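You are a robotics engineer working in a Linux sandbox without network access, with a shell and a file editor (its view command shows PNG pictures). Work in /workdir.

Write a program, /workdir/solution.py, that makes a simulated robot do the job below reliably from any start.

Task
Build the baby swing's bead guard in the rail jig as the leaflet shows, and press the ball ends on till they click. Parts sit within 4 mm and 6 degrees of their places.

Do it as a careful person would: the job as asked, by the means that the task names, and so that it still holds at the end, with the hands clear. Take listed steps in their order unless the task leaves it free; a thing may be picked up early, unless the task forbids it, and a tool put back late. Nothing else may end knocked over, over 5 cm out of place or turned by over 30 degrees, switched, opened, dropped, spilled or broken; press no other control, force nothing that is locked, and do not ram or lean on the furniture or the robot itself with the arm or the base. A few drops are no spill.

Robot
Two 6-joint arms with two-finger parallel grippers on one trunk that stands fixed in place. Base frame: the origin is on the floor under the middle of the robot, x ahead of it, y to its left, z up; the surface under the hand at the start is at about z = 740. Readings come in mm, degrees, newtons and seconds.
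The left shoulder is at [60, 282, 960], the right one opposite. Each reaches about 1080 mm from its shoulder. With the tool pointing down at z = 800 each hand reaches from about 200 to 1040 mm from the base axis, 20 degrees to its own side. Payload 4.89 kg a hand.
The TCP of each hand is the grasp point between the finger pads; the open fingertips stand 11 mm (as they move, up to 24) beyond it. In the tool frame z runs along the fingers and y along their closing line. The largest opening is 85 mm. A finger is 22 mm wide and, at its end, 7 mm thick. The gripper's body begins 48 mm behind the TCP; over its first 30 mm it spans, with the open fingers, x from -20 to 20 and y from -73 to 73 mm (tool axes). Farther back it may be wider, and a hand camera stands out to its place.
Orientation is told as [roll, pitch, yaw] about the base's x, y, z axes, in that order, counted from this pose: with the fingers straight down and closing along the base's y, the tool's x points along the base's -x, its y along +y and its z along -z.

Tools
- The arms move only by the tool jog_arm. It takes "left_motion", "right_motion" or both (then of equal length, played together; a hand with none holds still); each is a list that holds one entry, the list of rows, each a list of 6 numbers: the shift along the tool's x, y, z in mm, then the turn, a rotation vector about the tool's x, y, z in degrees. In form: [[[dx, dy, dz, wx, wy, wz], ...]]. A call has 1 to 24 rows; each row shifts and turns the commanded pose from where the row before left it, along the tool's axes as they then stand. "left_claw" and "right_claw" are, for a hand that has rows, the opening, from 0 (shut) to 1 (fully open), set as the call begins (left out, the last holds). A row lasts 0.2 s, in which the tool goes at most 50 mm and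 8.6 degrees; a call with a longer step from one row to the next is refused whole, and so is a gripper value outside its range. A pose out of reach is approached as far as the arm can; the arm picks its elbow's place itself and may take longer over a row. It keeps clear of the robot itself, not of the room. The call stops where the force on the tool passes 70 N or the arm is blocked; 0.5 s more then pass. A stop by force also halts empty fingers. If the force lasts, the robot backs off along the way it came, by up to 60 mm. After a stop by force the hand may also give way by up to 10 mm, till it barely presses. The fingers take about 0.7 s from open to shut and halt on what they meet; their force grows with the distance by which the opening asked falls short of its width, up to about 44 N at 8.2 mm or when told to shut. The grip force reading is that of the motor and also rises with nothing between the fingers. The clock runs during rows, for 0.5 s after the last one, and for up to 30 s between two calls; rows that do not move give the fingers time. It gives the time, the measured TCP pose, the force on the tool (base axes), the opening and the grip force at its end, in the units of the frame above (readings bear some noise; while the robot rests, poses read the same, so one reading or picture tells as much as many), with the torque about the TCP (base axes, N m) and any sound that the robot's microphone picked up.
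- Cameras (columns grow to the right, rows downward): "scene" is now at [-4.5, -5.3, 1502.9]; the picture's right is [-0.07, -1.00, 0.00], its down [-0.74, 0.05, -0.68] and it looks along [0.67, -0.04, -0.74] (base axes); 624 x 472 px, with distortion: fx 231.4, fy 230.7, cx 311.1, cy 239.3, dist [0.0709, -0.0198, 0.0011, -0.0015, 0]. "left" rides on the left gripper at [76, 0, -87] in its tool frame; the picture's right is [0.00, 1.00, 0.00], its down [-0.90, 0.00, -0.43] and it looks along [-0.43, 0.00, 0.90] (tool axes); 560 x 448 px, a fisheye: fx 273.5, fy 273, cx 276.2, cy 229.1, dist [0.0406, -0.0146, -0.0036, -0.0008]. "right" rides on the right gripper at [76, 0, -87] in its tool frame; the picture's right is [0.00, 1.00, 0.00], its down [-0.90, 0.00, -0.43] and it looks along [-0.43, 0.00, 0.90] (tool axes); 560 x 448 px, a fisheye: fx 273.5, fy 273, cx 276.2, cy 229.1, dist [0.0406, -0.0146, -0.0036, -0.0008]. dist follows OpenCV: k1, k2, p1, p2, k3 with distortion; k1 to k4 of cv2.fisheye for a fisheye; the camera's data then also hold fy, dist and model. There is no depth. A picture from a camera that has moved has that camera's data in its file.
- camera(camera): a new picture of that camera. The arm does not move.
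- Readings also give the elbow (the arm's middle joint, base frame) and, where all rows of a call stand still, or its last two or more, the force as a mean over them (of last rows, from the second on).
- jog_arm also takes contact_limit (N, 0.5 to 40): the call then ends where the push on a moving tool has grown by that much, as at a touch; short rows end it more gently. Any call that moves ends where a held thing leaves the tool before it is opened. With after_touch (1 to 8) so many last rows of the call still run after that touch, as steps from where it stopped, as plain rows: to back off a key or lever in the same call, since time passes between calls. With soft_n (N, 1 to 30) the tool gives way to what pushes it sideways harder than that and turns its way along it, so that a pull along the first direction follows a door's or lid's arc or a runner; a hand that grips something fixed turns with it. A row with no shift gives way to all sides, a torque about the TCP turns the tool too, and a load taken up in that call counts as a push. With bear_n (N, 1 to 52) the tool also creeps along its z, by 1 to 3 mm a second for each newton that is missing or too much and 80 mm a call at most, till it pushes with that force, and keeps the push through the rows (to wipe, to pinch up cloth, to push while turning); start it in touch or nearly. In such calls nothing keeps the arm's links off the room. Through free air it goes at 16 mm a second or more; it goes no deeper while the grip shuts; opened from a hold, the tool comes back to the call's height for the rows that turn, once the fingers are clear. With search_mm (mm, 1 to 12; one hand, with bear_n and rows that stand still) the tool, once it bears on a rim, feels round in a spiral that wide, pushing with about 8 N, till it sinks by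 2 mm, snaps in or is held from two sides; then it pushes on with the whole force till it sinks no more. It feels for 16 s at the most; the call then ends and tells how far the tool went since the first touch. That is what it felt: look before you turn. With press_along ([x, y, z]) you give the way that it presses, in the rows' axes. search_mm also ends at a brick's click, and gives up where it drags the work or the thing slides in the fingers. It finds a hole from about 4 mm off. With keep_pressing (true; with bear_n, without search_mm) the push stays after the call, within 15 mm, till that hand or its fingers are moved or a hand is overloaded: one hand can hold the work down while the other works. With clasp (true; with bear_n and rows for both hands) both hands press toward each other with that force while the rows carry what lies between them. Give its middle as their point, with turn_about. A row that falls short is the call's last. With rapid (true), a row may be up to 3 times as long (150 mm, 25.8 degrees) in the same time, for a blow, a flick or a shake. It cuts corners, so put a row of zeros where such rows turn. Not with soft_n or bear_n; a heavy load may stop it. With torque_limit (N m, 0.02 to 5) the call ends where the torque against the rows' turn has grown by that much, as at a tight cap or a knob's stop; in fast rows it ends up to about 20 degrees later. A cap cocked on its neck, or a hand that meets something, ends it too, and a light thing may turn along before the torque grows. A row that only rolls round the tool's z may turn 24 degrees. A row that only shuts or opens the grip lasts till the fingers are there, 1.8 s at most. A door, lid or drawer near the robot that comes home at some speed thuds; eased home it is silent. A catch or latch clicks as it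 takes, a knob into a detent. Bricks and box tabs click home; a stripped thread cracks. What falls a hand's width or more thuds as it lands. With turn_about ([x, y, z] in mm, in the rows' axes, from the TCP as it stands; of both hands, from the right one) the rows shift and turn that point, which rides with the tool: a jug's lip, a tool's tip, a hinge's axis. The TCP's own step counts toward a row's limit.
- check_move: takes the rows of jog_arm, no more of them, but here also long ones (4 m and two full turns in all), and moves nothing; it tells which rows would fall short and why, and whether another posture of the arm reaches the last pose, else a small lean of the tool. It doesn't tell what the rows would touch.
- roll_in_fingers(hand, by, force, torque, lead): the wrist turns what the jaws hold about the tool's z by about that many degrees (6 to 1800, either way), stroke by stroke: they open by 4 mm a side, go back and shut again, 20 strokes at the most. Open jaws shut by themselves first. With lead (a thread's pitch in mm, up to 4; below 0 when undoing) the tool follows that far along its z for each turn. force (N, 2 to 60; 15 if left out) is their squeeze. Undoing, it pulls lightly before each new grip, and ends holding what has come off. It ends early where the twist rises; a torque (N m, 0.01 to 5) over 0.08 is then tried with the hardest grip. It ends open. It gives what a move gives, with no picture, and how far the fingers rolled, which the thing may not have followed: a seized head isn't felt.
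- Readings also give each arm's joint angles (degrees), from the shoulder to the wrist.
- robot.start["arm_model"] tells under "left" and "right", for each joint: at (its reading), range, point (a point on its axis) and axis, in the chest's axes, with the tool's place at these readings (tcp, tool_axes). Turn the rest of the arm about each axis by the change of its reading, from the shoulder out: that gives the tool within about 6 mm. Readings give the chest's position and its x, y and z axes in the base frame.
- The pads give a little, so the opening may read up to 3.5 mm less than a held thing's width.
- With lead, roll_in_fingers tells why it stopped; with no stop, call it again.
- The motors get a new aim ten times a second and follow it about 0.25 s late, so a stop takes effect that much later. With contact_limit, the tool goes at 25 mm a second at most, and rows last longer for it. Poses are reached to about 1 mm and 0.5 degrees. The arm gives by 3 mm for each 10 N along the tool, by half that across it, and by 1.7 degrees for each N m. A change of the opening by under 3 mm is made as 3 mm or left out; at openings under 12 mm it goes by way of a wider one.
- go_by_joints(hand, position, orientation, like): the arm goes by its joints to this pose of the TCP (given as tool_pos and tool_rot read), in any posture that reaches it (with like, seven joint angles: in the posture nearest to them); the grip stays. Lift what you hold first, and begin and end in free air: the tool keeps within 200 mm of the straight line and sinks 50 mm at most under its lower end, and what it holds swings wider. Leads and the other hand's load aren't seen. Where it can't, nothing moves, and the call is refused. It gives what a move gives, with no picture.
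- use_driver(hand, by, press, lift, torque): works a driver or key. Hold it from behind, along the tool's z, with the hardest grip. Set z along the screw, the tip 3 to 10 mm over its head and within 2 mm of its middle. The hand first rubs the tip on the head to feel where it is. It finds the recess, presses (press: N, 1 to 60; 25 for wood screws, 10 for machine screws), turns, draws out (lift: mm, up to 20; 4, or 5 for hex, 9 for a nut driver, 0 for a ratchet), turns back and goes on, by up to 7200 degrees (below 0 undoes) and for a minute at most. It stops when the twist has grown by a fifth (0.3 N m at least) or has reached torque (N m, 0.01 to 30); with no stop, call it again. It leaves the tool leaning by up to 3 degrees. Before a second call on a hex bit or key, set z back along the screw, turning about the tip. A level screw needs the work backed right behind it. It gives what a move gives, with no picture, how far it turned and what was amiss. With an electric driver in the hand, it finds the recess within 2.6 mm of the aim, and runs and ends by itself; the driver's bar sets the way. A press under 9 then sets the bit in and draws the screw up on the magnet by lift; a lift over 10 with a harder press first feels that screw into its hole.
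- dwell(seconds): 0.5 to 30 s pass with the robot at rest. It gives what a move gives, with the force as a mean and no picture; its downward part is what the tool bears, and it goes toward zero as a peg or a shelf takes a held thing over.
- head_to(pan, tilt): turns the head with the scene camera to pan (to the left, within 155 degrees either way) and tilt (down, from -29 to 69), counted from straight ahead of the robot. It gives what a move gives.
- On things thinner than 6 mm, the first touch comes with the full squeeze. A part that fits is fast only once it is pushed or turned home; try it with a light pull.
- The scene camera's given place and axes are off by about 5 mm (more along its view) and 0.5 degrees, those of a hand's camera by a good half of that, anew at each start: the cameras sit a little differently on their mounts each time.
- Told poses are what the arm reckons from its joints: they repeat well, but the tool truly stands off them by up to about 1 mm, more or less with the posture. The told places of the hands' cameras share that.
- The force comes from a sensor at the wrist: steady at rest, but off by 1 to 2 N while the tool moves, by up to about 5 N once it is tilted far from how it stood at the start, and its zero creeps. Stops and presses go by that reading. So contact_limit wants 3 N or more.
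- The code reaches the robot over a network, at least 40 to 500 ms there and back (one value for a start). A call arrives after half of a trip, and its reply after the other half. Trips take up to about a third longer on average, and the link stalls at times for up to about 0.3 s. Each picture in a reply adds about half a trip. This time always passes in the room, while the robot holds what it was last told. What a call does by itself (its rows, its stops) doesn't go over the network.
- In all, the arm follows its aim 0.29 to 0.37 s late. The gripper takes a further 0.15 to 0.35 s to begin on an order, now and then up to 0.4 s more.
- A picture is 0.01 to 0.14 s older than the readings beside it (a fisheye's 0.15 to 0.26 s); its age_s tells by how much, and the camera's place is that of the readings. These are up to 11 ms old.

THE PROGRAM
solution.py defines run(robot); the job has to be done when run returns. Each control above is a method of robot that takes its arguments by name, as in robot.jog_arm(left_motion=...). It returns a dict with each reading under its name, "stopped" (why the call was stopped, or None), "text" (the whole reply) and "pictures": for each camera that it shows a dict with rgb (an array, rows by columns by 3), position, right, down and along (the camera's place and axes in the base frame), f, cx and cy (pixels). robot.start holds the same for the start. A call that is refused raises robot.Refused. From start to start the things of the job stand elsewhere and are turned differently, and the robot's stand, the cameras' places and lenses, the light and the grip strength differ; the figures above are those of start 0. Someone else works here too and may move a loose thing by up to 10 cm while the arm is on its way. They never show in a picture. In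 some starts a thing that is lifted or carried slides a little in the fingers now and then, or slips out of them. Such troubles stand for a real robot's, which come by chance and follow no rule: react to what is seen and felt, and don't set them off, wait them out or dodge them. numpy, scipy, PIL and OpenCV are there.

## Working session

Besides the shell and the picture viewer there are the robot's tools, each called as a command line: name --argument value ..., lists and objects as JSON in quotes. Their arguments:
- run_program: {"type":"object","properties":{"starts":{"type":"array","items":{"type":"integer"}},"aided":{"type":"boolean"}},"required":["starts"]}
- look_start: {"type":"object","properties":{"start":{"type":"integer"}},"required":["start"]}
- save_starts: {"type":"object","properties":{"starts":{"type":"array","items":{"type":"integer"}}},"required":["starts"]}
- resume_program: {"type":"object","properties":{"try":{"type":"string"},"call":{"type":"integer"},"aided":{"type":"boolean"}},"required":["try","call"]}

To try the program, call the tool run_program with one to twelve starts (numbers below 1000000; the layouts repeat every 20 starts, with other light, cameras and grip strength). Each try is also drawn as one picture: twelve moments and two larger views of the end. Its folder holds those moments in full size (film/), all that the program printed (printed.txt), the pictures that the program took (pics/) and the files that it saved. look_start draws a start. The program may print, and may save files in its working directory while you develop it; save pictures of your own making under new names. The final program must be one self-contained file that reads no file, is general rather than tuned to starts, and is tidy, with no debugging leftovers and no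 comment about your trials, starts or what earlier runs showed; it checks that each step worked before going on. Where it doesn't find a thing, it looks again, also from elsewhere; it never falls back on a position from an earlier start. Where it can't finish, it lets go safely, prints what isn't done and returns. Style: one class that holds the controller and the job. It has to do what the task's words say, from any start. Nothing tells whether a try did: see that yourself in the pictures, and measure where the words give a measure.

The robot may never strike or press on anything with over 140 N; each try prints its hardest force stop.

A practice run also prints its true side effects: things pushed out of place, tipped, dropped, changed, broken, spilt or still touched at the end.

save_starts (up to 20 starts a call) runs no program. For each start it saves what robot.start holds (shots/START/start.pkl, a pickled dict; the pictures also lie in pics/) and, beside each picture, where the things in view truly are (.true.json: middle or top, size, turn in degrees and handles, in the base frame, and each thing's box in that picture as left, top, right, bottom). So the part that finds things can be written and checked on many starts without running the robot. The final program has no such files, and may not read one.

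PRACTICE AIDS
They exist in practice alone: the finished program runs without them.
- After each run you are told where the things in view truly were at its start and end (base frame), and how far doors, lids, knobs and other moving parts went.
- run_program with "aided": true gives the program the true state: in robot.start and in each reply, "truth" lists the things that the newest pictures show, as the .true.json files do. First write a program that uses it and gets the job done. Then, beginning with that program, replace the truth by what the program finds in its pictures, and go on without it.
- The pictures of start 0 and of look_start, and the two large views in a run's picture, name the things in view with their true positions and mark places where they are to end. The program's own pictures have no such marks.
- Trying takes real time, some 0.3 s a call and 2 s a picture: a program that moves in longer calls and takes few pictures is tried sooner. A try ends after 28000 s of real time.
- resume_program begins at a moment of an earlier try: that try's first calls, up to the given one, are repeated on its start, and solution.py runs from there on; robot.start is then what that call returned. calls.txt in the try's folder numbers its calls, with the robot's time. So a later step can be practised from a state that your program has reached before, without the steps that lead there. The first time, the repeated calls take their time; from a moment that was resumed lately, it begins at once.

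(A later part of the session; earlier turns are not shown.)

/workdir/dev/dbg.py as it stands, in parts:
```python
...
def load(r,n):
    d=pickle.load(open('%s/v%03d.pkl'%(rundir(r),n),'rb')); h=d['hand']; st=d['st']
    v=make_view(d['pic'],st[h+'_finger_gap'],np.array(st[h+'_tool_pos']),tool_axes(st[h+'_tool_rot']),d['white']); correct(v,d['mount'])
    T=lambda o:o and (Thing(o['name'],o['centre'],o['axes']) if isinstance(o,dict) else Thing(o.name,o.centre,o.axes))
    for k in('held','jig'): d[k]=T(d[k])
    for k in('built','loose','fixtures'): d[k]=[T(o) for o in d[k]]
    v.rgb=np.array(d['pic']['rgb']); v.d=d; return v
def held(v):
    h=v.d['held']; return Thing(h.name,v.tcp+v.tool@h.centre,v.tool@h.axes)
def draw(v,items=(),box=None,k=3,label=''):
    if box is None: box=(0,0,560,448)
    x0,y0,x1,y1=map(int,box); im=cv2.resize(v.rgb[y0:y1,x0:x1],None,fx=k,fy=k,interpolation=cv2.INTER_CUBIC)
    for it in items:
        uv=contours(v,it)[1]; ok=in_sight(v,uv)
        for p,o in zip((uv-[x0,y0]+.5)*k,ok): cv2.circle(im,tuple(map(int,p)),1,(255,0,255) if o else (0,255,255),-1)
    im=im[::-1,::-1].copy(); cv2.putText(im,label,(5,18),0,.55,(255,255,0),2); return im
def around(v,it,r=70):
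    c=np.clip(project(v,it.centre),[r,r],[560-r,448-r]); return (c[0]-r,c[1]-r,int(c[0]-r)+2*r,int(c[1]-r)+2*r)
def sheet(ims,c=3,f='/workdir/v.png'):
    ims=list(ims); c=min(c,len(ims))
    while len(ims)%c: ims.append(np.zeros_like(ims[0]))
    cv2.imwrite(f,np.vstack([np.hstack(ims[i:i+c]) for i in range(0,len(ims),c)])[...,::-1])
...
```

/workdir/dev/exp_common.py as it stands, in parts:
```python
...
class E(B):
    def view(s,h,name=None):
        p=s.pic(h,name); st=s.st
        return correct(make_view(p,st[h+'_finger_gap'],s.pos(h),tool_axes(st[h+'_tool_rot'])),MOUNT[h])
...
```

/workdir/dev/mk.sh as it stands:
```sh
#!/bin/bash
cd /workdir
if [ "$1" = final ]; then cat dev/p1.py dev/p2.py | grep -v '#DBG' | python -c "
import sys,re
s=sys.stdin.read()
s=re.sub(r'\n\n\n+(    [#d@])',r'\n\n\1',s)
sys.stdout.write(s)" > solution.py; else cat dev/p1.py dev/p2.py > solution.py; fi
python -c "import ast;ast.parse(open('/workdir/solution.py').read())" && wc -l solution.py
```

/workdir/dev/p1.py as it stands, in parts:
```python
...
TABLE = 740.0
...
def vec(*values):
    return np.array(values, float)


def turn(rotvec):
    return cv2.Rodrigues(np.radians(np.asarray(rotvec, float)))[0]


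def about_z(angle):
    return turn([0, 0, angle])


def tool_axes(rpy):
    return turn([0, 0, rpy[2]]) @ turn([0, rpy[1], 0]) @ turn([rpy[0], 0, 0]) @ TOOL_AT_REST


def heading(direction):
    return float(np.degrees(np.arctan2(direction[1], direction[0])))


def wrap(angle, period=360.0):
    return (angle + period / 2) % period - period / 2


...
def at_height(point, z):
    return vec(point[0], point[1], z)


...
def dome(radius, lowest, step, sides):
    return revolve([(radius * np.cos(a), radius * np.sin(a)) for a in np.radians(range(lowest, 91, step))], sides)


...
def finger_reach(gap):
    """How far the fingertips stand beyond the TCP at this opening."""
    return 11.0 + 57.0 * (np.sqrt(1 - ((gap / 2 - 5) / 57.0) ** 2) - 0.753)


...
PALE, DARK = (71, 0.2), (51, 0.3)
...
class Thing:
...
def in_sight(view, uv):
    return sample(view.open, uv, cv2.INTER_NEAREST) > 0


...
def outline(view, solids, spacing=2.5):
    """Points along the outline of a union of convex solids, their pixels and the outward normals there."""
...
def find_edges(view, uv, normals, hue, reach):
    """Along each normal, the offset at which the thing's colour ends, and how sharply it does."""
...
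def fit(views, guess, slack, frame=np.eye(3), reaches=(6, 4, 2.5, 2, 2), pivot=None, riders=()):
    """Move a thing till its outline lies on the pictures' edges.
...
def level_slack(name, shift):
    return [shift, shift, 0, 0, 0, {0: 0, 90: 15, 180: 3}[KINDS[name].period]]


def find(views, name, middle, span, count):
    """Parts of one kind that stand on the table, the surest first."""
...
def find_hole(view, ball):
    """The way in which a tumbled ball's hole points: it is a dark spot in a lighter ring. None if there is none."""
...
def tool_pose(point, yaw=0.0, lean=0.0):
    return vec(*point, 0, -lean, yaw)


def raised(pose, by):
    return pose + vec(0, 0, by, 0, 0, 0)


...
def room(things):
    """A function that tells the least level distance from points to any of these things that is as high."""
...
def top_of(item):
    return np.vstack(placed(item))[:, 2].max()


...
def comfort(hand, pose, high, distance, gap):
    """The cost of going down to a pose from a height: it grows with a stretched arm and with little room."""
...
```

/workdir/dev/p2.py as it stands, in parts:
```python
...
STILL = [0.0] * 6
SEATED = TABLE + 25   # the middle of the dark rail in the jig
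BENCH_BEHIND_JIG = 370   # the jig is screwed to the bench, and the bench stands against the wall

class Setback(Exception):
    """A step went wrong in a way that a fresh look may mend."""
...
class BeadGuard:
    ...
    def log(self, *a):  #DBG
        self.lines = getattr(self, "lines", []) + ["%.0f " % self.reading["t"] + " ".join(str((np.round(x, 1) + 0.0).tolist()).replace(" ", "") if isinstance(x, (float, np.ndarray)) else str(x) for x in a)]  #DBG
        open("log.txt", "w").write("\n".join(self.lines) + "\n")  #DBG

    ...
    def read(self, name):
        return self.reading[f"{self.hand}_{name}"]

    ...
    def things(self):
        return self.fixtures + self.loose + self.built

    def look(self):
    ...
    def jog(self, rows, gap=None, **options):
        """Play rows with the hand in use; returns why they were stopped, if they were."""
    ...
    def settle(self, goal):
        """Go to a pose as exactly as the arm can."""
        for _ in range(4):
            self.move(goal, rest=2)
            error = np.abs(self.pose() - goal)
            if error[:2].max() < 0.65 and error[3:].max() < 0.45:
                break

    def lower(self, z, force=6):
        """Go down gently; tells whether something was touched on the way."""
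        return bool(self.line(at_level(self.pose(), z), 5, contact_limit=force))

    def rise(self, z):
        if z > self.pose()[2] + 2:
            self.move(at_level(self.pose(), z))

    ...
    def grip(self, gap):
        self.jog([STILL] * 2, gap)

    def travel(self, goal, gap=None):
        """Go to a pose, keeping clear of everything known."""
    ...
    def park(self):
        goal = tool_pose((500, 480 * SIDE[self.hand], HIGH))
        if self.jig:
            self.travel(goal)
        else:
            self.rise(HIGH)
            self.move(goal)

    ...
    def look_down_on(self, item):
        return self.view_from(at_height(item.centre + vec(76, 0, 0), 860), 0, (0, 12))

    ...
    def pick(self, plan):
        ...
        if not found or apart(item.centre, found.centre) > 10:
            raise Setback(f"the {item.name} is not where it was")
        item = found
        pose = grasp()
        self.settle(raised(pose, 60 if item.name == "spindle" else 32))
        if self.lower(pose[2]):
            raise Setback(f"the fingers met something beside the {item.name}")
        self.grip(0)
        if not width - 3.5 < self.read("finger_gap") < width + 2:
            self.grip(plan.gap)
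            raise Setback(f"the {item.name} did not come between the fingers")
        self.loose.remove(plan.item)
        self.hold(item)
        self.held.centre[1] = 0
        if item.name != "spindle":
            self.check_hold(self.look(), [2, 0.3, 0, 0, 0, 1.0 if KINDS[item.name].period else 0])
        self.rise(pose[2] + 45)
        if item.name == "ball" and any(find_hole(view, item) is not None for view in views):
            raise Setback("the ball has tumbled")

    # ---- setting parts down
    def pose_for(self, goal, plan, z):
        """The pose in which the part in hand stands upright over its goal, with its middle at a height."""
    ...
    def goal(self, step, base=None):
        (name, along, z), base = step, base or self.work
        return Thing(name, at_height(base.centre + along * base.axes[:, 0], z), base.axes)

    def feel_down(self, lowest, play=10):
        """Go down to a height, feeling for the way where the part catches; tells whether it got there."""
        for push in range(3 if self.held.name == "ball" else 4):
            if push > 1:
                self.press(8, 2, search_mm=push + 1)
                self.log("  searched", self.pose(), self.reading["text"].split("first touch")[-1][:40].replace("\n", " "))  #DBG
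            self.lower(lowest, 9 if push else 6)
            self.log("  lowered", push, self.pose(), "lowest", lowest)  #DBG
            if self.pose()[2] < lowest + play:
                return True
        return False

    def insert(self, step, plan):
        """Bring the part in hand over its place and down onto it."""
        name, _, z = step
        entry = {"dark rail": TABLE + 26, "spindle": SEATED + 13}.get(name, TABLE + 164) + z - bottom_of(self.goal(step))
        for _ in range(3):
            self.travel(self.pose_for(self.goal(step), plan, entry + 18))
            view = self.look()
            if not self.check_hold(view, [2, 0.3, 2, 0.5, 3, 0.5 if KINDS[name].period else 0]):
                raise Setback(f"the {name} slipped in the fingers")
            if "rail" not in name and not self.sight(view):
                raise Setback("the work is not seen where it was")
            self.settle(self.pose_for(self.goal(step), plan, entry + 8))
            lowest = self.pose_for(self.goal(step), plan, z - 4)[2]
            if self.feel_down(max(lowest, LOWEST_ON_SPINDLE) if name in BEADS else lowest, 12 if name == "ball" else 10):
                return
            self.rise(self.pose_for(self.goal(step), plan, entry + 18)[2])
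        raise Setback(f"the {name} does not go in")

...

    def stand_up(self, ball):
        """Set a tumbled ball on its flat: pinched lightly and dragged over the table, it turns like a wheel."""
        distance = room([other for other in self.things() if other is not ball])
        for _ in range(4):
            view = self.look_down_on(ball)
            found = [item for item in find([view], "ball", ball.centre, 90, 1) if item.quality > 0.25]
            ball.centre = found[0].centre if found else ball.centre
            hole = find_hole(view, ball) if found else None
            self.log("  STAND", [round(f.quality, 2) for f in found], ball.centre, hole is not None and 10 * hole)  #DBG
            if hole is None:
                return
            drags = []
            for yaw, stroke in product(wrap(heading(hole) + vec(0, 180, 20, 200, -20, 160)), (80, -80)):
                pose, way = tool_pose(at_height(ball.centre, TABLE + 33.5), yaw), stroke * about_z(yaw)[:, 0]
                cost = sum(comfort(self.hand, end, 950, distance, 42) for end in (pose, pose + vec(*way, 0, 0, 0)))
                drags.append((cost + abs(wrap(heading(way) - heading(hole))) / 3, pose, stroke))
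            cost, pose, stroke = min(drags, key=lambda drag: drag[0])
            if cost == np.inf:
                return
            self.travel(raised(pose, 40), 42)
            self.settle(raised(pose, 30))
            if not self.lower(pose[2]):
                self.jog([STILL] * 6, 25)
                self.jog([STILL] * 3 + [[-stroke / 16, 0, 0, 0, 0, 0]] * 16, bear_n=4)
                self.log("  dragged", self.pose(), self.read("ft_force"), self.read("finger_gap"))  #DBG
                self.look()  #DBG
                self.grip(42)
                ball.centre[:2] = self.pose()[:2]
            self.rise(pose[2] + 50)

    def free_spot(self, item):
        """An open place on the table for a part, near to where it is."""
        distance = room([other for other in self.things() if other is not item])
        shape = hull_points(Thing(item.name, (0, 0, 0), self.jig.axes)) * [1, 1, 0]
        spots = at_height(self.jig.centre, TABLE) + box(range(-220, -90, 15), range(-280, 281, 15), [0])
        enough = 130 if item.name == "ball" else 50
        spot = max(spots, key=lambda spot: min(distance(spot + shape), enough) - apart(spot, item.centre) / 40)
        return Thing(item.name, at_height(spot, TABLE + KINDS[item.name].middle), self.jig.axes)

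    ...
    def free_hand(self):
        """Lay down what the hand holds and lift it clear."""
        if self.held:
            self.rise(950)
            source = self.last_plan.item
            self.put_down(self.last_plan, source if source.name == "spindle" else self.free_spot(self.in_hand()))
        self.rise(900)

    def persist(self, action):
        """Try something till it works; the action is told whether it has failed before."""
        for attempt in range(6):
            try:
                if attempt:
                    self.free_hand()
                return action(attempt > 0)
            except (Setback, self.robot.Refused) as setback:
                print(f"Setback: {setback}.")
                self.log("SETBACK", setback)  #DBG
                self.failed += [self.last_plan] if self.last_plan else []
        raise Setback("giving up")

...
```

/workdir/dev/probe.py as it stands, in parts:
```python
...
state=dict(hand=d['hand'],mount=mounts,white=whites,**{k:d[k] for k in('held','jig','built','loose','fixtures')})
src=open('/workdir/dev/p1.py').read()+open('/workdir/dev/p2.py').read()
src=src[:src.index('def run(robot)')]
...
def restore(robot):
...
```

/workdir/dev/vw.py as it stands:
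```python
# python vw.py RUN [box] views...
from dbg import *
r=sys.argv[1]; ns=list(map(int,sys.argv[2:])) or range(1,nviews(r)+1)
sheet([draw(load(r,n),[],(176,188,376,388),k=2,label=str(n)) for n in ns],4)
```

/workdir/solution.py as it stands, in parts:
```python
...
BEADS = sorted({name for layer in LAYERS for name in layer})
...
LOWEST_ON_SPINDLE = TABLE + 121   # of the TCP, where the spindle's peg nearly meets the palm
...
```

```bash
cd /workdir && grep -v "travel\|  view" $(ls -d runs/* | tail -1)/log.txt | cut -c1-170 | head -70
```

```text
988 STEP ('ball', -80) left cost 0 yaw 0/0 lean 0 shift 0 gap 42 [485.0,-155.0,750.5]
994   measure ball [485.5,-155.9,750.5] d [0.4,-0.9] 0.0 sup 0.92 seen 1.00 match 0.96
1000   hold [0.0,0.0,16.5] d [0.0,0.0,0.0] [0.0,0.0,0.0] sup 0.44 seen 0.64 gap 27.2
1001 SETBACK the ball has tumbled
1006   hold [0.8,-0.1,14.3] d [0.8,-0.1,-2.2] [0.0,-0.1,0.0] sup 1.00 seen 0.64 gap 27.2
1010   heard None stopped in row 8 (left hand): the force on the tool changed by as much as was asked; the c [411.2,-154.6,766.5,0.1,0.1,-0.2] [-0.7, -0.2, 1.3] 27.2
1017   STAND [np.float32(0.84)] [410.0,-155.7,750.5] [-5.0,0.0,8.7]
1031   dragged [329.7,-155.9,765.2,0.0,-0.2,0.3] [1.0, 0.2, 2.4] 26.8
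1037   STAND [np.float32(0.83)] [341.6,-151.9,750.5] False
1063   found stand [719.1,-302.7,754.0] 14.3 q 0.48
1063   found ball [342.1,-150.8,750.5] 0.0 q 0.89
1068   measure ball [600.2,-147.8,903.5] d [0.2,2.1] 89.9 sup 0.16 seen 1.00 match 0.11
1070   measure ball [599.9,-148.7,903.5] d [-0.1,1.2] 89.9 sup 0.23 seen 1.00 match 0.14
1070 STEP ('ball', -80) left cost 0 yaw 0/0 lean 0 shift 0 gap 42 [342.1,-150.8,750.5]
1084   measure ball [341.6,-151.7,750.5] d [-0.5,-0.9] 0.0 sup 0.93 seen 1.00 match 0.95
1089   hold [1.0,0.0,17.1] d [0.4,0.0,0.0] [0.0,0.0,0.0] sup 0.81 seen 0.64 gap 27.6
1093   heard thud stopped in row 4 (left hand): the held thing left the tool; the commanded pose is now the  [341.6,-151.5,949.4,0.2,0.0,0.1] [-0.4, 0.0, -0.5] 0.0
1093 SETBACK the ball slipped out of the fingers
1118   found stand [716.3,-303.5,754.0] 14.3 q 0.53
1118   found ball [214.1,-169.9,750.5] 0.0 q 0.88
1123   measure ball [600.3,-147.6,903.5] d [0.3,2.3] 89.9 sup 0.29 seen 1.00 match 0.11
1125   measure ball [600.4,-149.5,903.5] d [0.4,0.4] 89.9 sup 0.33 seen 1.00 match 0.16
1125 STEP ('ball', -80) left cost 0 yaw 0/0 lean 0 shift 0 gap 42 [214.1,-169.9,750.5]
1139   measure ball [216.2,-169.4,750.5] d [2.1,0.5] 0.0 sup 0.70 seen 1.00 match 0.96
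1145   hold [-1.1,-0.1,16.1] d [-0.7,-0.1,0.0] [0.0,0.0,0.0] sup 0.64 seen 0.65 gap 27.6
1146 SETBACK the ball has tumbled
1152   hold [0.4,-0.2,14.3] d [1.6,-0.1,-1.8] [0.0,0.3,0.0] sup 0.95 seen 0.65 gap 27.6
1156   heard None stopped in row 9 (left hand): the force on the tool changed by as much as was asked; the c [380.6,-169.8,766.2,-0.3,-0.1,0.0] [-1.2, 0.1, 1.3] 27.2
1163   STAND [np.float32(0.86)] [380.0,-169.3,750.5] [2.7,-3.0,9.1]
1178   dragged [434.0,-228.2,763.7,-0.3,0.2,-48.1] [-2.0, 2.4, 4.9] 27.2
1185   STAND [np.float32(0.83)] [432.8,-226.8,750.5] False
1212   found stand [715.8,-303.0,754.0] 14.3 q 0.70
1212   found ball [433.3,-226.8,750.5] 0.0 q 0.87
1217   measure ball [600.6,-147.8,903.5] d [0.6,2.0] 89.9 sup 0.22 seen 1.00 match 0.12
1219   measure ball [599.8,-148.8,903.5] d [-0.2,1.0] 89.9 sup 0.23 seen 1.00 match 0.16
1219 STEP ('ball', -80) left cost 0 yaw 0/0 lean 0 shift 0 gap 42 [433.3,-226.8,750.5]
1232   measure ball [432.2,-227.0,750.5] d [-1.1,-0.2] 0.0 sup 0.90 seen 1.00 match 0.96
1238   hold [0.7,-0.1,17.3] d [0.3,-0.1,0.0] [0.0,0.0,0.0] sup 0.95 seen 0.68 gap 27.6
1244   hold [0.3,0.1,17.8] d [-0.4,0.2,0.5] [0.0,-0.2,0.0] sup 0.96 seen 0.68 gap 27.6
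1244   sight [600.0,-69.8,759.0] 89.6 sup 0.85 seen 0.40
1248   heard None stopped in row 5 (left hand): the force on the tool changed by as much as was asked; the c [599.9,-150.0,922.1,0.2,0.0,0.1] [-0.7, -0.7, 1.6] 27.6
1248   lowered 0 [599.9,-150.0,922.1,0.2,0.0,0.1] lowest 917.3
1250   heard snap None [600.4,-150.5,918.1,-0.2,-0.1,0.1] [-1.0, -0.9, 18.2] 27.6
1250   pressed 22 [600.4,-150.5,918.1,-0.2,-0.1,0.1] [-1.0, -0.9, 18.2] True
1254   measure ball [598.9,-149.7,903.5] d [-0.4,0.0] 89.6 sup 0.86 seen 1.00 match 0.93
```

```bash
cd /workdir && awk '$2>685 && $2<700' runs/022_start239/calls.txt; cat > dev/e5.py <<'E'
def run(robot):
    b=restore(robot)
    print('gap',b.read('finger_gap'))
    b.last_plan=SimpleNamespace(item=Thing('ball',(804,-455,750.5)),hand=b.hand,gap=42,yaw=0,lean=0,shift=0,last_yaw=0)
    b.failed=[b.last_plan]
    lg=b.let_go
    def let_go(gap):
        b.look(); lg(gap); b.look()
    b.let_go=let_go
    b.free_hand()
    while b.todo:
        b.persist(partial(b.do_step,b.todo[0]))
    b.park()
    print('done')
E
python dev/probe.py 022_start239 104 dev/e5.py
```

```text
424 687.0 s jog_arm
425 688.8 s jog_arm
426 689.0 s camera
427 690.3 s jog_arm
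428 692.0 s jog_arm
429 695.4 s jog_arm
430 695.5 s camera
431 697.1 s jog_arm
432 699.2 s jog_arm
```

resume_program --try "022_start239" --call 430

```text
start 239: the program ran to its end; ended at 880 s after 124 calls; force stops 0; side effects: none; picture: runs/030_start239/film.png
truly, at the start (base frame, mm): dark bottom rail middle [399.0, -97.0, 753.0], turned -173.0 degrees; green disc bead middle [592.0, -296.0, 748.0], turned -8.0 degrees; blue barrel bead middle [413.0, -357.0, 753.0], turned 42.0 degrees; green disc bead middle [478.0, 8.0, 748.0], turned 154.0 degrees; plain barrel bead middle [301.0, -25.0, 753.0], turned -96.0 degrees; yellow disc bead middle [418.0, 212.0, 748.0], turned -174.0 degrees; plain barrel bead middle [335.0, 66.0, 753.0], turned -147.0 degrees; red cube bead middle [541.0, 189.0, 753.0], turned -177.0 degrees; plain barrel bead middle [631.0, 174.0, 753.0], turned 143.0 degrees; red cube bead middle [513.0, 111.0, 753.0], turned 54.0 degrees; blue barrel bead middle [484.0, -276.0, 753.0], turned -118.0 degrees; red cube bead middle [638.0, 237.0, 753.0], turned 124.0 degrees; blue barrel bead middle [756.0, -400.0, 753.0], turned 169.0 degrees; pale top rail middle [689.0, -6.0, 750.0], turned -92.0 degrees; guard spindle middle [673.0, -315.0, 821.0], turned -76.0 degrees; guard spindle middle [716.0, -304.0, 821.0], turned -76.0 degrees
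truly, at the end (base frame, mm): dark bottom rail middle [599.0, -69.0, 765.0], turned -90.0 degrees; green disc bead middle [600.0, -149.0, 786.0], turned -43.0 degrees; blue barrel bead middle [600.0, 11.0, 859.0], turned 42.0 degrees; green disc bead middle [600.0, 11.0, 786.0], turned 121.0 degrees; plain barrel bead middle [600.0, 11.0, 807.0], turned -104.0 degrees; yellow disc bead middle [599.0, -69.0, 812.0], turned 165.0 degrees; plain barrel bead middle [600.0, -149.0, 807.0], turned 84.0 degrees; red cube bead middle [600.0, 11.0, 833.0], turned -179.0 degrees; plain barrel bead middle [600.0, -69.0, 833.0], turned 82.0 degrees; red cube bead middle [600.0, -69.0, 859.0], turned 90.0 degrees; blue barrel bead middle [599.0, -69.0, 791.0], turned -154.0 degrees; red cube bead middle [600.0, -149.0, 833.0], turned 90.0 degrees; blue barrel bead middle [599.0, -149.0, 859.0], turned 169.0 degrees; pale top rail middle [600.0, -69.0, 882.0], turned -90.0 degrees; ball end middle [599.0, -69.0, 905.0], turned 77.0 degrees; ball end middle [600.0, -149.0, 905.0], turned 36.0 degrees
gap 25.2
Setback: the ball slipped in the fingers.
done
```

```bash
cd /workdir && R=$(ls -d runs/* | tail -1); grep -v "travel" $R/log.txt | cut -c1-170 | head -40; cd dev; python vw.py $(basename $R) 1 2 3 4
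```

```text
700   view 1
700   hold [-0.4,0.3,16.4] d [0.0,0.0,0.0] [0.0,0.0,0.0] sup 0.19 seen 0.58 gap 25.2
704   heard None stopped in row 9 (right hand): the force on the tool changed by as much as was asked; the  [409.9,-154.7,760.6,-0.4,0.0,0.0] [-0.3, -0.1, 1.2] 25.2
705   view 2
707   view 3
712   view 4
712   STAND [np.float32(0.56)] [409.7,-160.1,750.5] False
713 STEP ('ball', -80) left cost 0 yaw 0/0 lean 0 shift 0 gap 42 [409.7,-160.1,750.5]
724   view 5
727   view 6
727   measure ball [410.6,-160.5,750.5] d [0.9,-0.3] 89.9 sup 0.62 seen 1.00 match 0.95
733   view 7
733   hold [-0.6,0.0,17.1] d [-0.5,0.0,0.0] [0.0,0.0,0.0] sup 0.64 seen 0.60 gap 25.6
739   view 8
739   hold [1.2,0.2,15.0] d [1.8,0.2,-2.1] [0.0,0.3,0.0] sup 0.92 seen 0.56 gap 25.6
739   sight [599.2,-69.9,759.0] 89.9 sup 0.88 seen 0.41
742   heard None stopped in row 4 (left hand): the force on the tool changed by as much as was asked; the c [599.9,-150.4,931.1,-0.2,-0.5,0.2] [-1.0, -0.2, 1.4] 25.6
742   lowered 0 [599.9,-150.4,931.1,-0.2,-0.5,0.2] lowest 914.6
743   heard None stopped in row 4 (left hand): the force on the tool changed by as much as was asked; the c [600.3,-151.0,930.2,-0.4,-0.7,0.2] [-1.0, 0.1, -0.4] 24.0
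743 SETBACK the ball slipped in the fingers
748   view 9
748   hold [1.2,0.2,15.0] d [0.0,0.0,0.0] [0.0,0.0,0.0] sup 0.23 seen 0.52 gap 24.0
752   heard None stopped in row 9 (left hand): the force on the tool changed by as much as was asked; the c [411.1,-155.4,764.0,-0.3,-0.3,0.2] [-0.3, 0.2, 0.9] 24.0
754   view 10
755   view 11
760   view 12
760   STAND [np.float32(0.73)] [410.9,-161.0,750.5] [1.2,5.7,8.1]
775   dragged [427.6,-82.7,765.7,0.0,0.0,77.7] [-0.5, -2.0, 0.9] 27.2
775   view 13
783   view 14
783   STAND [np.float32(0.85)] [434.0,-49.3,750.5] [-3.0,2.7,9.1]
799   dragged [374.9,3.7,767.0,0.0,0.2,-42.2] [-0.2, -1.2, 1.0] 27.2
799   view 15
805   view 16
805   STAND [np.float32(0.83)] [379.0,4.2,750.5] False
810   view 17
812   view 18
815   view 19
818   view 20
823   view 21
```

View /workdir/v.png

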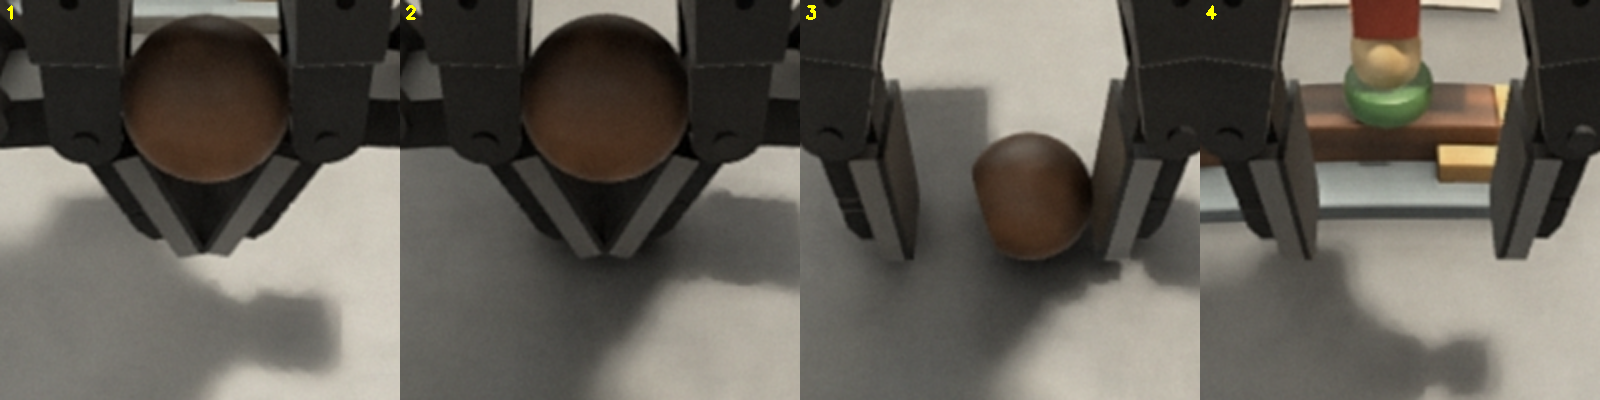

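```bash
cd /workdir && dev/mk.sh && cd dev && cat > t17.py <<'E'
from dbg import *
ims=[]
for r,n,p in [('030_start239',4,(409.7,-160.1)),('030_start239',6,(409.7,-160.1)),('030_start239',12,(410.9,-161)),('030_start239',13,(427.6,-82.7)),('030_start239',14,(434,-49.3)),('030_start239',15,(374.9,3.7)),('030_start239',16,(379,4.2))]:
    v=load(r,n); it=Thing('ball',(*p,753)); ims.append(draw(v,[],around(v,it,45),k=4,label='%s %d'%(r[:3],n)))
    f=fit([v],Thing('ball',(*p,754)),level_slack('ball',3))
    s=[fit([v],Thing('ball',f.centre,about_z(az)@turn([0,-90,0])),level_slack('ball',1),reaches=(3,2)).support for az in range(0,360,20)]
    print(n,round(f.support,2),np.round(s,2).tolist())
sheet(ims,4)
E
python t17.py
```

```text
1250 solution.py
4 0.72 [0.62, 0.55, 0.57, 0.59, 0.73, 0.82, 0.73, 0.62, 0.59, 0.57, 0.61, 0.66, 0.68, 0.71, 0.61, 0.57, 0.59, 0.61]
6 0.73 [0.73, 0.78, 0.75, 0.76, 0.79, 0.77, 0.82, 0.77, 0.74, 0.73, 0.73, 0.69, 0.69, 0.52, 0.56, 0.61, 0.76, 0.78]
12 0.86 [0.72, 0.67, 0.74, 0.77, 0.86, 0.82, 0.77, 0.72, 0.67, 0.72, 0.7, 0.68, 0.74, 0.79, 0.74, 0.77, 0.67, 0.75]
13 0.68 [0.54, 0.64, 0.68, 0.69, 0.7, 0.66, 0.67, 0.7, 0.69, 0.7, 0.69, 0.67, 0.67, 0.7, 0.7, 0.57, 0.53, 0.56]
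14 1.0 [0.8, 0.84, 0.88, 0.91, 0.89, 0.89, 0.84, 0.84, 0.84, 0.86, 0.8, 0.84, 0.86, 0.86, 0.86, 0.82, 0.82, 0.82]
15 0.68 [0.71, 0.74, 0.68, 0.67, 0.72, 0.79, 0.84, 0.75, 0.75, 0.6, 0.55, 0.58, 0.45, 0.64, 0.67, 0.72, 0.68, 0.67]
16 0.53 [0.61, 0.61, 0.61, 0.63, 0.63, 0.61, 0.63, 0.6, 0.63, 0.63, 0.6, 0.6, 0.56, 0.58, 0.6, 0.61, 0.58, 0.6]
```

View /workdir/v.png

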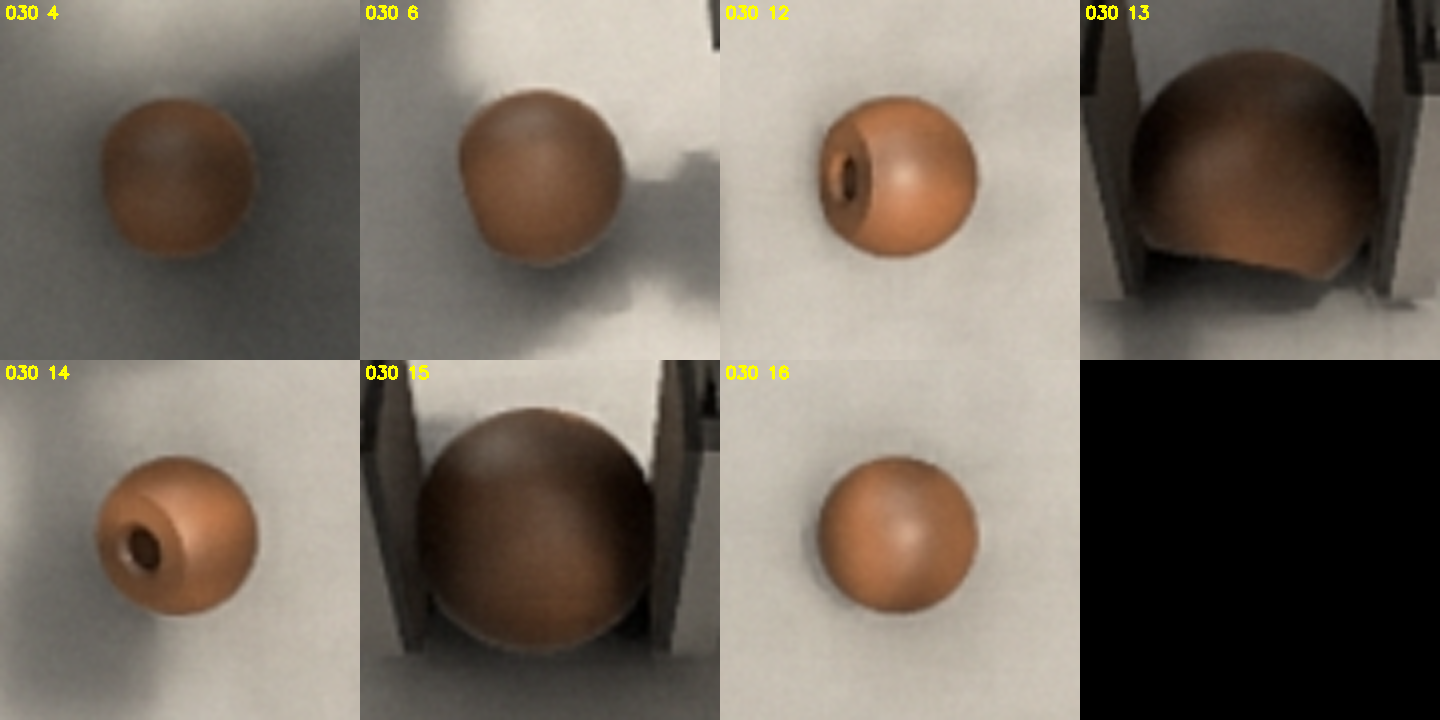

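```bash
cd /workdir/dev && cat > t18.py <<'E'
from dbg import *
import re
def dent(view,centre):
    points,uv,normals=outline(view,[centre+dome(13.9,-90,6,60)],1.5)
    offsets,strengths=find_edges(view,uv,normals,DARK[0],6)
    circle=np.c_[normals,np.ones(len(uv))]
    left=least_squares(lambda x:offsets-circle@x,np.zeros(3),loss="cauchy",f_scale=0.3).fun
    left=left*in_sight(view,uv)
    n=len(left)//18
    sm=np.median([np.roll(left,s) for s in range(-n,n+1)],0)
    i=sm.argmin(); return round(float(sm[i]*np.linalg.norm(view.origin-centre)/view.focal[0]),2),round(heading(points[i]-centre))
for r,n,p in [('030_start239',4,(409.7,-160.1)),('030_start239',5,(409.7,-160.1)),('030_start239',6,(410.6,-160.5)),('030_start239',12,(410.9,-161)),('030_start239',14,(434,-49.3)),('030_start239',16,(379,4.2)),('027_start239',9,(441.8,-21))]:
    v=load(r,n); f=fit([v],Thing('ball',(*p,754)),level_slack('ball',8),reaches=(14,8,4,2.5,2)); print(r,n,f.centre.round(1),dent(v,f.centre))
ds=[]
for f in sorted(glob.glob('/workdir/runs/02[029]_start*/log.txt')):
    r=f.split('/')[3]; L=open(f).read().split('\n')
    for i,l in enumerate(L):
        m=re.search(r'measure ball \[(\S+?),(\S+?),750.5\].*sup (\S+)',l)
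        if m and float(m.group(3))>0.55 and 'view' in L[i-1]:
            v=load(r,int(L[i-1].split()[-1])); ds.append((dent(v,vec(float(m.group(1)),float(m.group(2)),750.5))[0],r[:3]+r[-4:],L[i-1].split()[-1]))
print(len(ds),sorted(ds)[:14])
E
python t18.py
```

```text
030_start239 4 [ 409.7 -160.1  754. ] (-1.02, 110)
030_start239 5 [ 409.6 -160.   754. ] (-0.82, 114)
030_start239 6 [ 408.9 -160.3  754. ] (-1.69, 111)
030_start239 12 [ 411.  -160.8  754. ] (-0.6, 102)
030_start239 14 [433.9 -49.9 754. ] (-0.18, 63)
030_start239 16 [379.5   4.1 754. ] (-0.15, 103)
027_start239 9 [441.9 -27.3 754. ] (-0.67, 20)
92 [(-1.2, '022t242', '168'), (-1.01, '022t242', '152'), (-0.94, '022t242', '94'), (-0.93, '022t242', '104'), (-0.84, '022t239', '183'), (-0.82, '022t246', '105'), (-0.74, '022t238', '130'), (-0.7, '022t238', '109'), (-0.66, '022t237', '115'), (-0.56, '022t236', '100'), (-0.54, '022t239', '167'), (-0.53, '022t233', '94'), (-0.53, '022t242', '184'), (-0.51, '022t240', '115')]
```

```bash
cd /workdir && python - <<'E'
p2=open('dev/p2.py').read()
def rep(s,a,b):
    assert s.count(a)==1,(s.count(a),a); return s.replace(a,b)
a=p2.index('    def stand_up(self, ball):'); b=p2.index('    def free_spot(self, item):')
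p2=p2[:a]+'''    def stands(self, ball):
        """Feel whether a ball on the table stands on its flat: then its top is 3.4 mm lower than otherwise."""
        pose = tool_pose(at_height(ball.centre, top_of(ball) + finger_reach(0)))
        self.travel(raised(pose, 30), 0)
        self.settle(raised(pose, 15))
        self.lower(pose[2] - 5)
        height = self.pose()[2] - pose[2]
        self.log("  top", height)  #DBG
        self.rise(pose[2] + 30)
        return height < 1.2

    def roll(self, ball, hole, distance):
        """Bring a ball's hole round to the bottom: pinched lightly and dragged, it turns like a wheel."""
        tilt, drags = np.degrees(np.arccos(hole[2])), []
        for aside, back in product((0, 180, 20, 200, -20, 160), (0, 1)):
            start = tool_pose(at_height(ball.centre, TABLE + 33.5), wrap(heading(hole) + aside))
            angle = 180 - tilt - 360 * back
            way = about_z(heading(hole) + wrap(aside, 180))[:, 0] * angle / ROLL_PER_MM
            cost = sum(comfort(self.hand, pose, 950, distance, 42) for pose in (start, start + vec(*way, 0, 0, 0)))
            drags.append((cost + abs(wrap(aside, 180)) / 3 + 20 * back + max(330 - start[0] - way[0], 0), start, way))
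        cost, start, way = min(drags, key=lambda drag: drag[0])
        if cost == np.inf:
            raise Setback("there is no room to roll the ball")
        self.travel(raised(start, 40), 42)
        self.settle(raised(start, 30))
        if not self.lower(start[2]):
            self.jog([STILL] * 6, 25)
            self.jog([STILL] * 3 + [[*map(float, way @ tool_axes(start[3:]) / 16), 0, 0, 0]] * 16, bear_n=4)
            self.log("  dragged", way, self.pose(), self.read("ft_force"), self.read("finger_gap"))  #DBG
            self.look()  #DBG
            self.grip(42)
            ball.centre = ball.centre + way
        self.rise(start[2] + 50)

    def stand_up(self, ball):
        """See to it that a ball that was laid down stands on its flat."""
        distance = room([other for other in self.things() if other is not ball])
        for attempt in range(6):
            view = self.look_down_on(ball)
            found = [item for item in find([view], "ball", ball.centre, 90, 1) if item.quality > 0.25]
            if not found or distance(found[0].centre[None]) < 80:
                return
            ball.centre = found[0].centre
            hole = find_hole(view, ball)
            self.log("  STAND", [round(f.quality, 2) for f in found], ball.centre, hole is not None and 10 * hole)  #DBG
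            if hole is None and self.stands(ball):
                return
            self.roll(ball, about_z(180 + 75 * attempt)[:, 0] if hole is None else hole, distance)

'''+p2[b:]
p2=rep(p2,'''BENCH_BEHIND_JIG = 370''','''ROLL_PER_MM = 2.3   # degrees, of a pinched ball that is dragged
BENCH_BEHIND_JIG = 370''')
p2=rep(p2,'''        if item.name == "ball" and any(find_hole(view, item) is not None for view in views):
            raise Setback("the ball has tumbled")
''','''        if item.name == "ball" and (self.read("finger_gap") < width - 1.8
                                    or any(find_hole(view, item) is not None for view in views)):
            raise Setback("the ball has tumbled")
''')
p2=rep(p2,'''        if not width - 3.5 < self.read("finger_gap") < width + 2:''','''        if not width - (4.5 if item.name == "ball" else 3.5) < self.read("finger_gap") < width + 2:''')
p2=rep(p2,'''        for push in range(3 if self.held.name == "ball" else 4):''','''        for push in range(1 if self.held.name == "ball" else 4):   # a tumbled ball would twist out of the fingers''')
p2=rep(p2,"for attempt in range(6):\n            try:","for attempt in range(8):\n            try:")
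open('dev/p2.py','w').write(p2)
E
grep -h "hold \[" runs/019*/log.txt runs/02[02]*/log.txt | awk '$NF>26.2 && $NF<28.0 {print $NF}' | sort -n | uniq -c | tr '\n' ' '; python dev/probe.py 022_start239 104 dev/e5.py
```

```text
      3 26.8       4 26.9       2 27.1      53 27.2      26 27.3      10 27.4      48 27.5      66 27.6      20 27.7       6 27.8       3 27.9 
```

resume_program --try "022_start239" --call 430

```text
start 239: the program ran to its end; ended at 847 s after 93 calls; force stops 0; side effects: none; picture: runs/031_start239/film.png
truly, at the start (base frame, mm): dark bottom rail middle [399.0, -97.0, 753.0], turned -173.0 degrees; green disc bead middle [592.0, -296.0, 748.0], turned -8.0 degrees; blue barrel bead middle [413.0, -357.0, 753.0], turned 42.0 degrees; green disc bead middle [478.0, 8.0, 748.0], turned 154.0 degrees; plain barrel bead middle [301.0, -25.0, 753.0], turned -96.0 degrees; yellow disc bead middle [418.0, 212.0, 748.0], turned -174.0 degrees; plain barrel bead middle [335.0, 66.0, 753.0], turned -147.0 degrees; red cube bead middle [541.0, 189.0, 753.0], turned -177.0 degrees; plain barrel bead middle [631.0, 174.0, 753.0], turned 143.0 degrees; red cube bead middle [513.0, 111.0, 753.0], turned 54.0 degrees; blue barrel bead middle [484.0, -276.0, 753.0], turned -118.0 degrees; red cube bead middle [638.0, 237.0, 753.0], turned 124.0 degrees; blue barrel bead middle [756.0, -400.0, 753.0], turned 169.0 degrees; pale top rail middle [689.0, -6.0, 750.0], turned -92.0 degrees; guard spindle middle [673.0, -315.0, 821.0], turned -76.0 degrees; guard spindle middle [716.0, -304.0, 821.0], turned -76.0 degrees
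truly, at the end (base frame, mm): dark bottom rail middle [599.0, -69.0, 765.0], turned -90.0 degrees; green disc bead middle [600.0, -149.0, 786.0], turned -43.0 degrees; blue barrel bead middle [600.0, 11.0, 859.0], turned 42.0 degrees; green disc bead middle [600.0, 11.0, 786.0], turned 121.0 degrees; plain barrel bead middle [600.0, 11.0, 807.0], turned -104.0 degrees; yellow disc bead middle [599.0, -70.0, 812.0], turned 165.0 degrees; plain barrel bead middle [600.0, -149.0, 807.0], turned 84.0 degrees; red cube bead middle [600.0, 11.0, 833.0], turned -179.0 degrees; plain barrel bead middle [600.0, -69.0, 833.0], turned 82.0 degrees; red cube bead middle [600.0, -69.0, 859.0], turned 90.0 degrees; blue barrel bead middle [599.0, -69.0, 791.0], turned -154.0 degrees; red cube bead middle [600.0, -149.0, 833.0], turned 90.0 degrees; blue barrel bead middle [599.0, -149.0, 859.0], turned 169.0 degrees; pale top rail middle [599.0, -70.0, 882.0], turned -90.0 degrees; ball end middle [599.0, -69.0, 905.0], turned 77.0 degrees; ball end middle [599.0, -149.0, 905.0], turned -23.0 degrees
gap 25.2
done
```

```bash
cd /workdir && R=$(ls -d runs/* | tail -1); grep -v "travel\|  view" $R/log.txt | cut -c1-170 | head -50
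```

```text
700   hold [-0.4,0.3,16.4] d [0.0,0.0,0.0] [0.0,0.0,0.0] sup 0.15 seen 0.57 gap 25.2
704   heard None stopped in row 9 (right hand): the force on the tool changed by as much as was asked; the  [409.9,-154.8,760.5,-0.4,0.0,0.0] [-0.1, 0.2, 1.5] 25.2
712   STAND [np.float32(0.61)] [409.8,-160.2,750.5] False
718   heard None stopped in row 5 (right hand): the force on the tool changed by as much as was asked; the  [410.6,-160.0,790.8,-0.1,0.0,0.1] [-0.6, -0.6, 2.0] 0.0
718   top 1.5
732   dragged [-39.1,0.0,0.0] [372.7,-159.7,763.7,-0.1,-0.1,0.1] [1.9, -1.3, 3.6] 25.2
737   STAND [np.float32(0.6)] [403.1,-158.4,750.5] False
744   heard None stopped in row 5 (right hand): the force on the tool changed by as much as was asked; the  [403.7,-158.1,790.7,-0.3,-0.3,-0.4] [-0.3, -0.6, 1.8] 0.0
744   top 1.4
762   dragged [-10.1,-37.8,0.0] [393.2,-194.6,768.3,0.0,-0.1,74.7] [-0.5, 0.5, 3.1] 27.2
770   STAND [np.float32(0.85)] [397.3,-189.4,750.5] [-0.6,3.0,9.5]
785   dragged [-14.6,68.9,0.0] [382.1,-120.8,769.3,0.0,-0.1,-78.0] [0.2, -0.6, 0.7] 27.2
793   STAND [np.float32(0.78)] [381.5,-114.7,750.5] False
800   heard None stopped in row 5 (right hand): the force on the tool changed by as much as was asked; the  [381.6,-114.6,787.0,-0.3,0.1,-0.3] [-0.2, -0.1, 1.4] 0.0
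800   top -2.3
803 STEP ('ball', -80) left cost 0 yaw 0/0 lean 0 shift 0 gap 42 [381.5,-114.7,750.5]
817   measure ball [381.1,-114.8,750.5] d [-0.3,-0.1] 89.9 sup 0.92 seen 1.00 match 0.96
823   hold [0.7,-0.2,16.0] d [0.8,-0.2,0.0] [0.0,0.0,0.0] sup 0.93 seen 0.65 gap 27.6
829   hold [0.1,0.1,16.7] d [-0.5,0.3,0.7] [-0.1,-0.1,0.0] sup 0.93 seen 0.65 gap 27.6
829   sight [599.1,-69.9,759.0] 89.9 sup 0.85 seen 0.41
833   heard None stopped in row 5 (left hand): the force on the tool changed by as much as was asked; the c [599.6,-150.1,920.4,0.0,-0.3,-0.1] [-1.0, 0.7, 1.9] 27.6
833   lowered 0 [599.6,-150.1,920.4,0.0,-0.3,-0.1] lowest 916.2
835   heard snap None [599.8,-150.3,916.6,-0.3,-0.6,-0.1] [-0.6, -0.4, 18.3] 27.6
835   pressed 22 [599.8,-150.3,916.6,-0.3,-0.6,-0.1] [-0.6, -0.4, 18.3] True
840   measure ball [598.7,-149.8,903.5] d [-0.3,0.1] 89.9 sup 0.88 seen 1.00 match 0.91
```

```bash
cd /workdir && python - <<'E'
p2=open('dev/p2.py').read()
def rep(s,a,b):
    assert s.count(a)==1,(s.count(a),a); return s.replace(a,b)
p2=rep(p2,"        return height < 1.2\n","        return height < -0.4   # the touch ends 2 mm deep\n")
p2=rep(p2,"    def feel_down(self, lowest, play=10):","    def feel_down(self, lowest, play, pushes=4):")
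p2=rep(p2,"        for push in range(1 if self.held.name == \"ball\" else 4):   # a tumbled ball would twist out of the fingers","        for push in range(pushes):")
p2=rep(p2,'''        for _ in range(3):
            self.travel(self.pose_for(self.goal(step), plan, entry + 18))''','''        for attempt in range(3):
            self.travel(self.pose_for(self.goal(step), plan, entry + 18))''')
p2=rep(p2,'''            if self.feel_down(max(lowest, LOWEST_ON_SPINDLE) if name in BEADS else lowest, 12 if name == "ball" else 10):
''','''            play, pushes = (12, attempt + 1) if name == "ball" else (10, 4)   # rubbing on a peg turns its spindle
            if self.feel_down(max(lowest, LOWEST_ON_SPINDLE) if name in BEADS else lowest, play, pushes):
''')
open('dev/p2.py','w').write(p2)
E
dev/mk.sh && cp solution.py dev/sol_032.py && cat > dev/sum.sh <<'E'
#!/bin/bash
# summary of a batch: dev/sum.sh 032
cd /workdir
for d in runs/$1_start*; do echo "== $d $(tail -1 $d/log.txt | cut -d' ' -f1)s $(tail -1 $d/printed.txt)"; grep -h "SETBACK\|SQUARE\|MOVE\|thud\|STAND\|  top \|searched\|70 N" $d/log.txt | cut -c1-${2:-110} | head -${3:-14}; done
E
chmod +x dev/sum.sh
```

```text
1272 solution.py
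```

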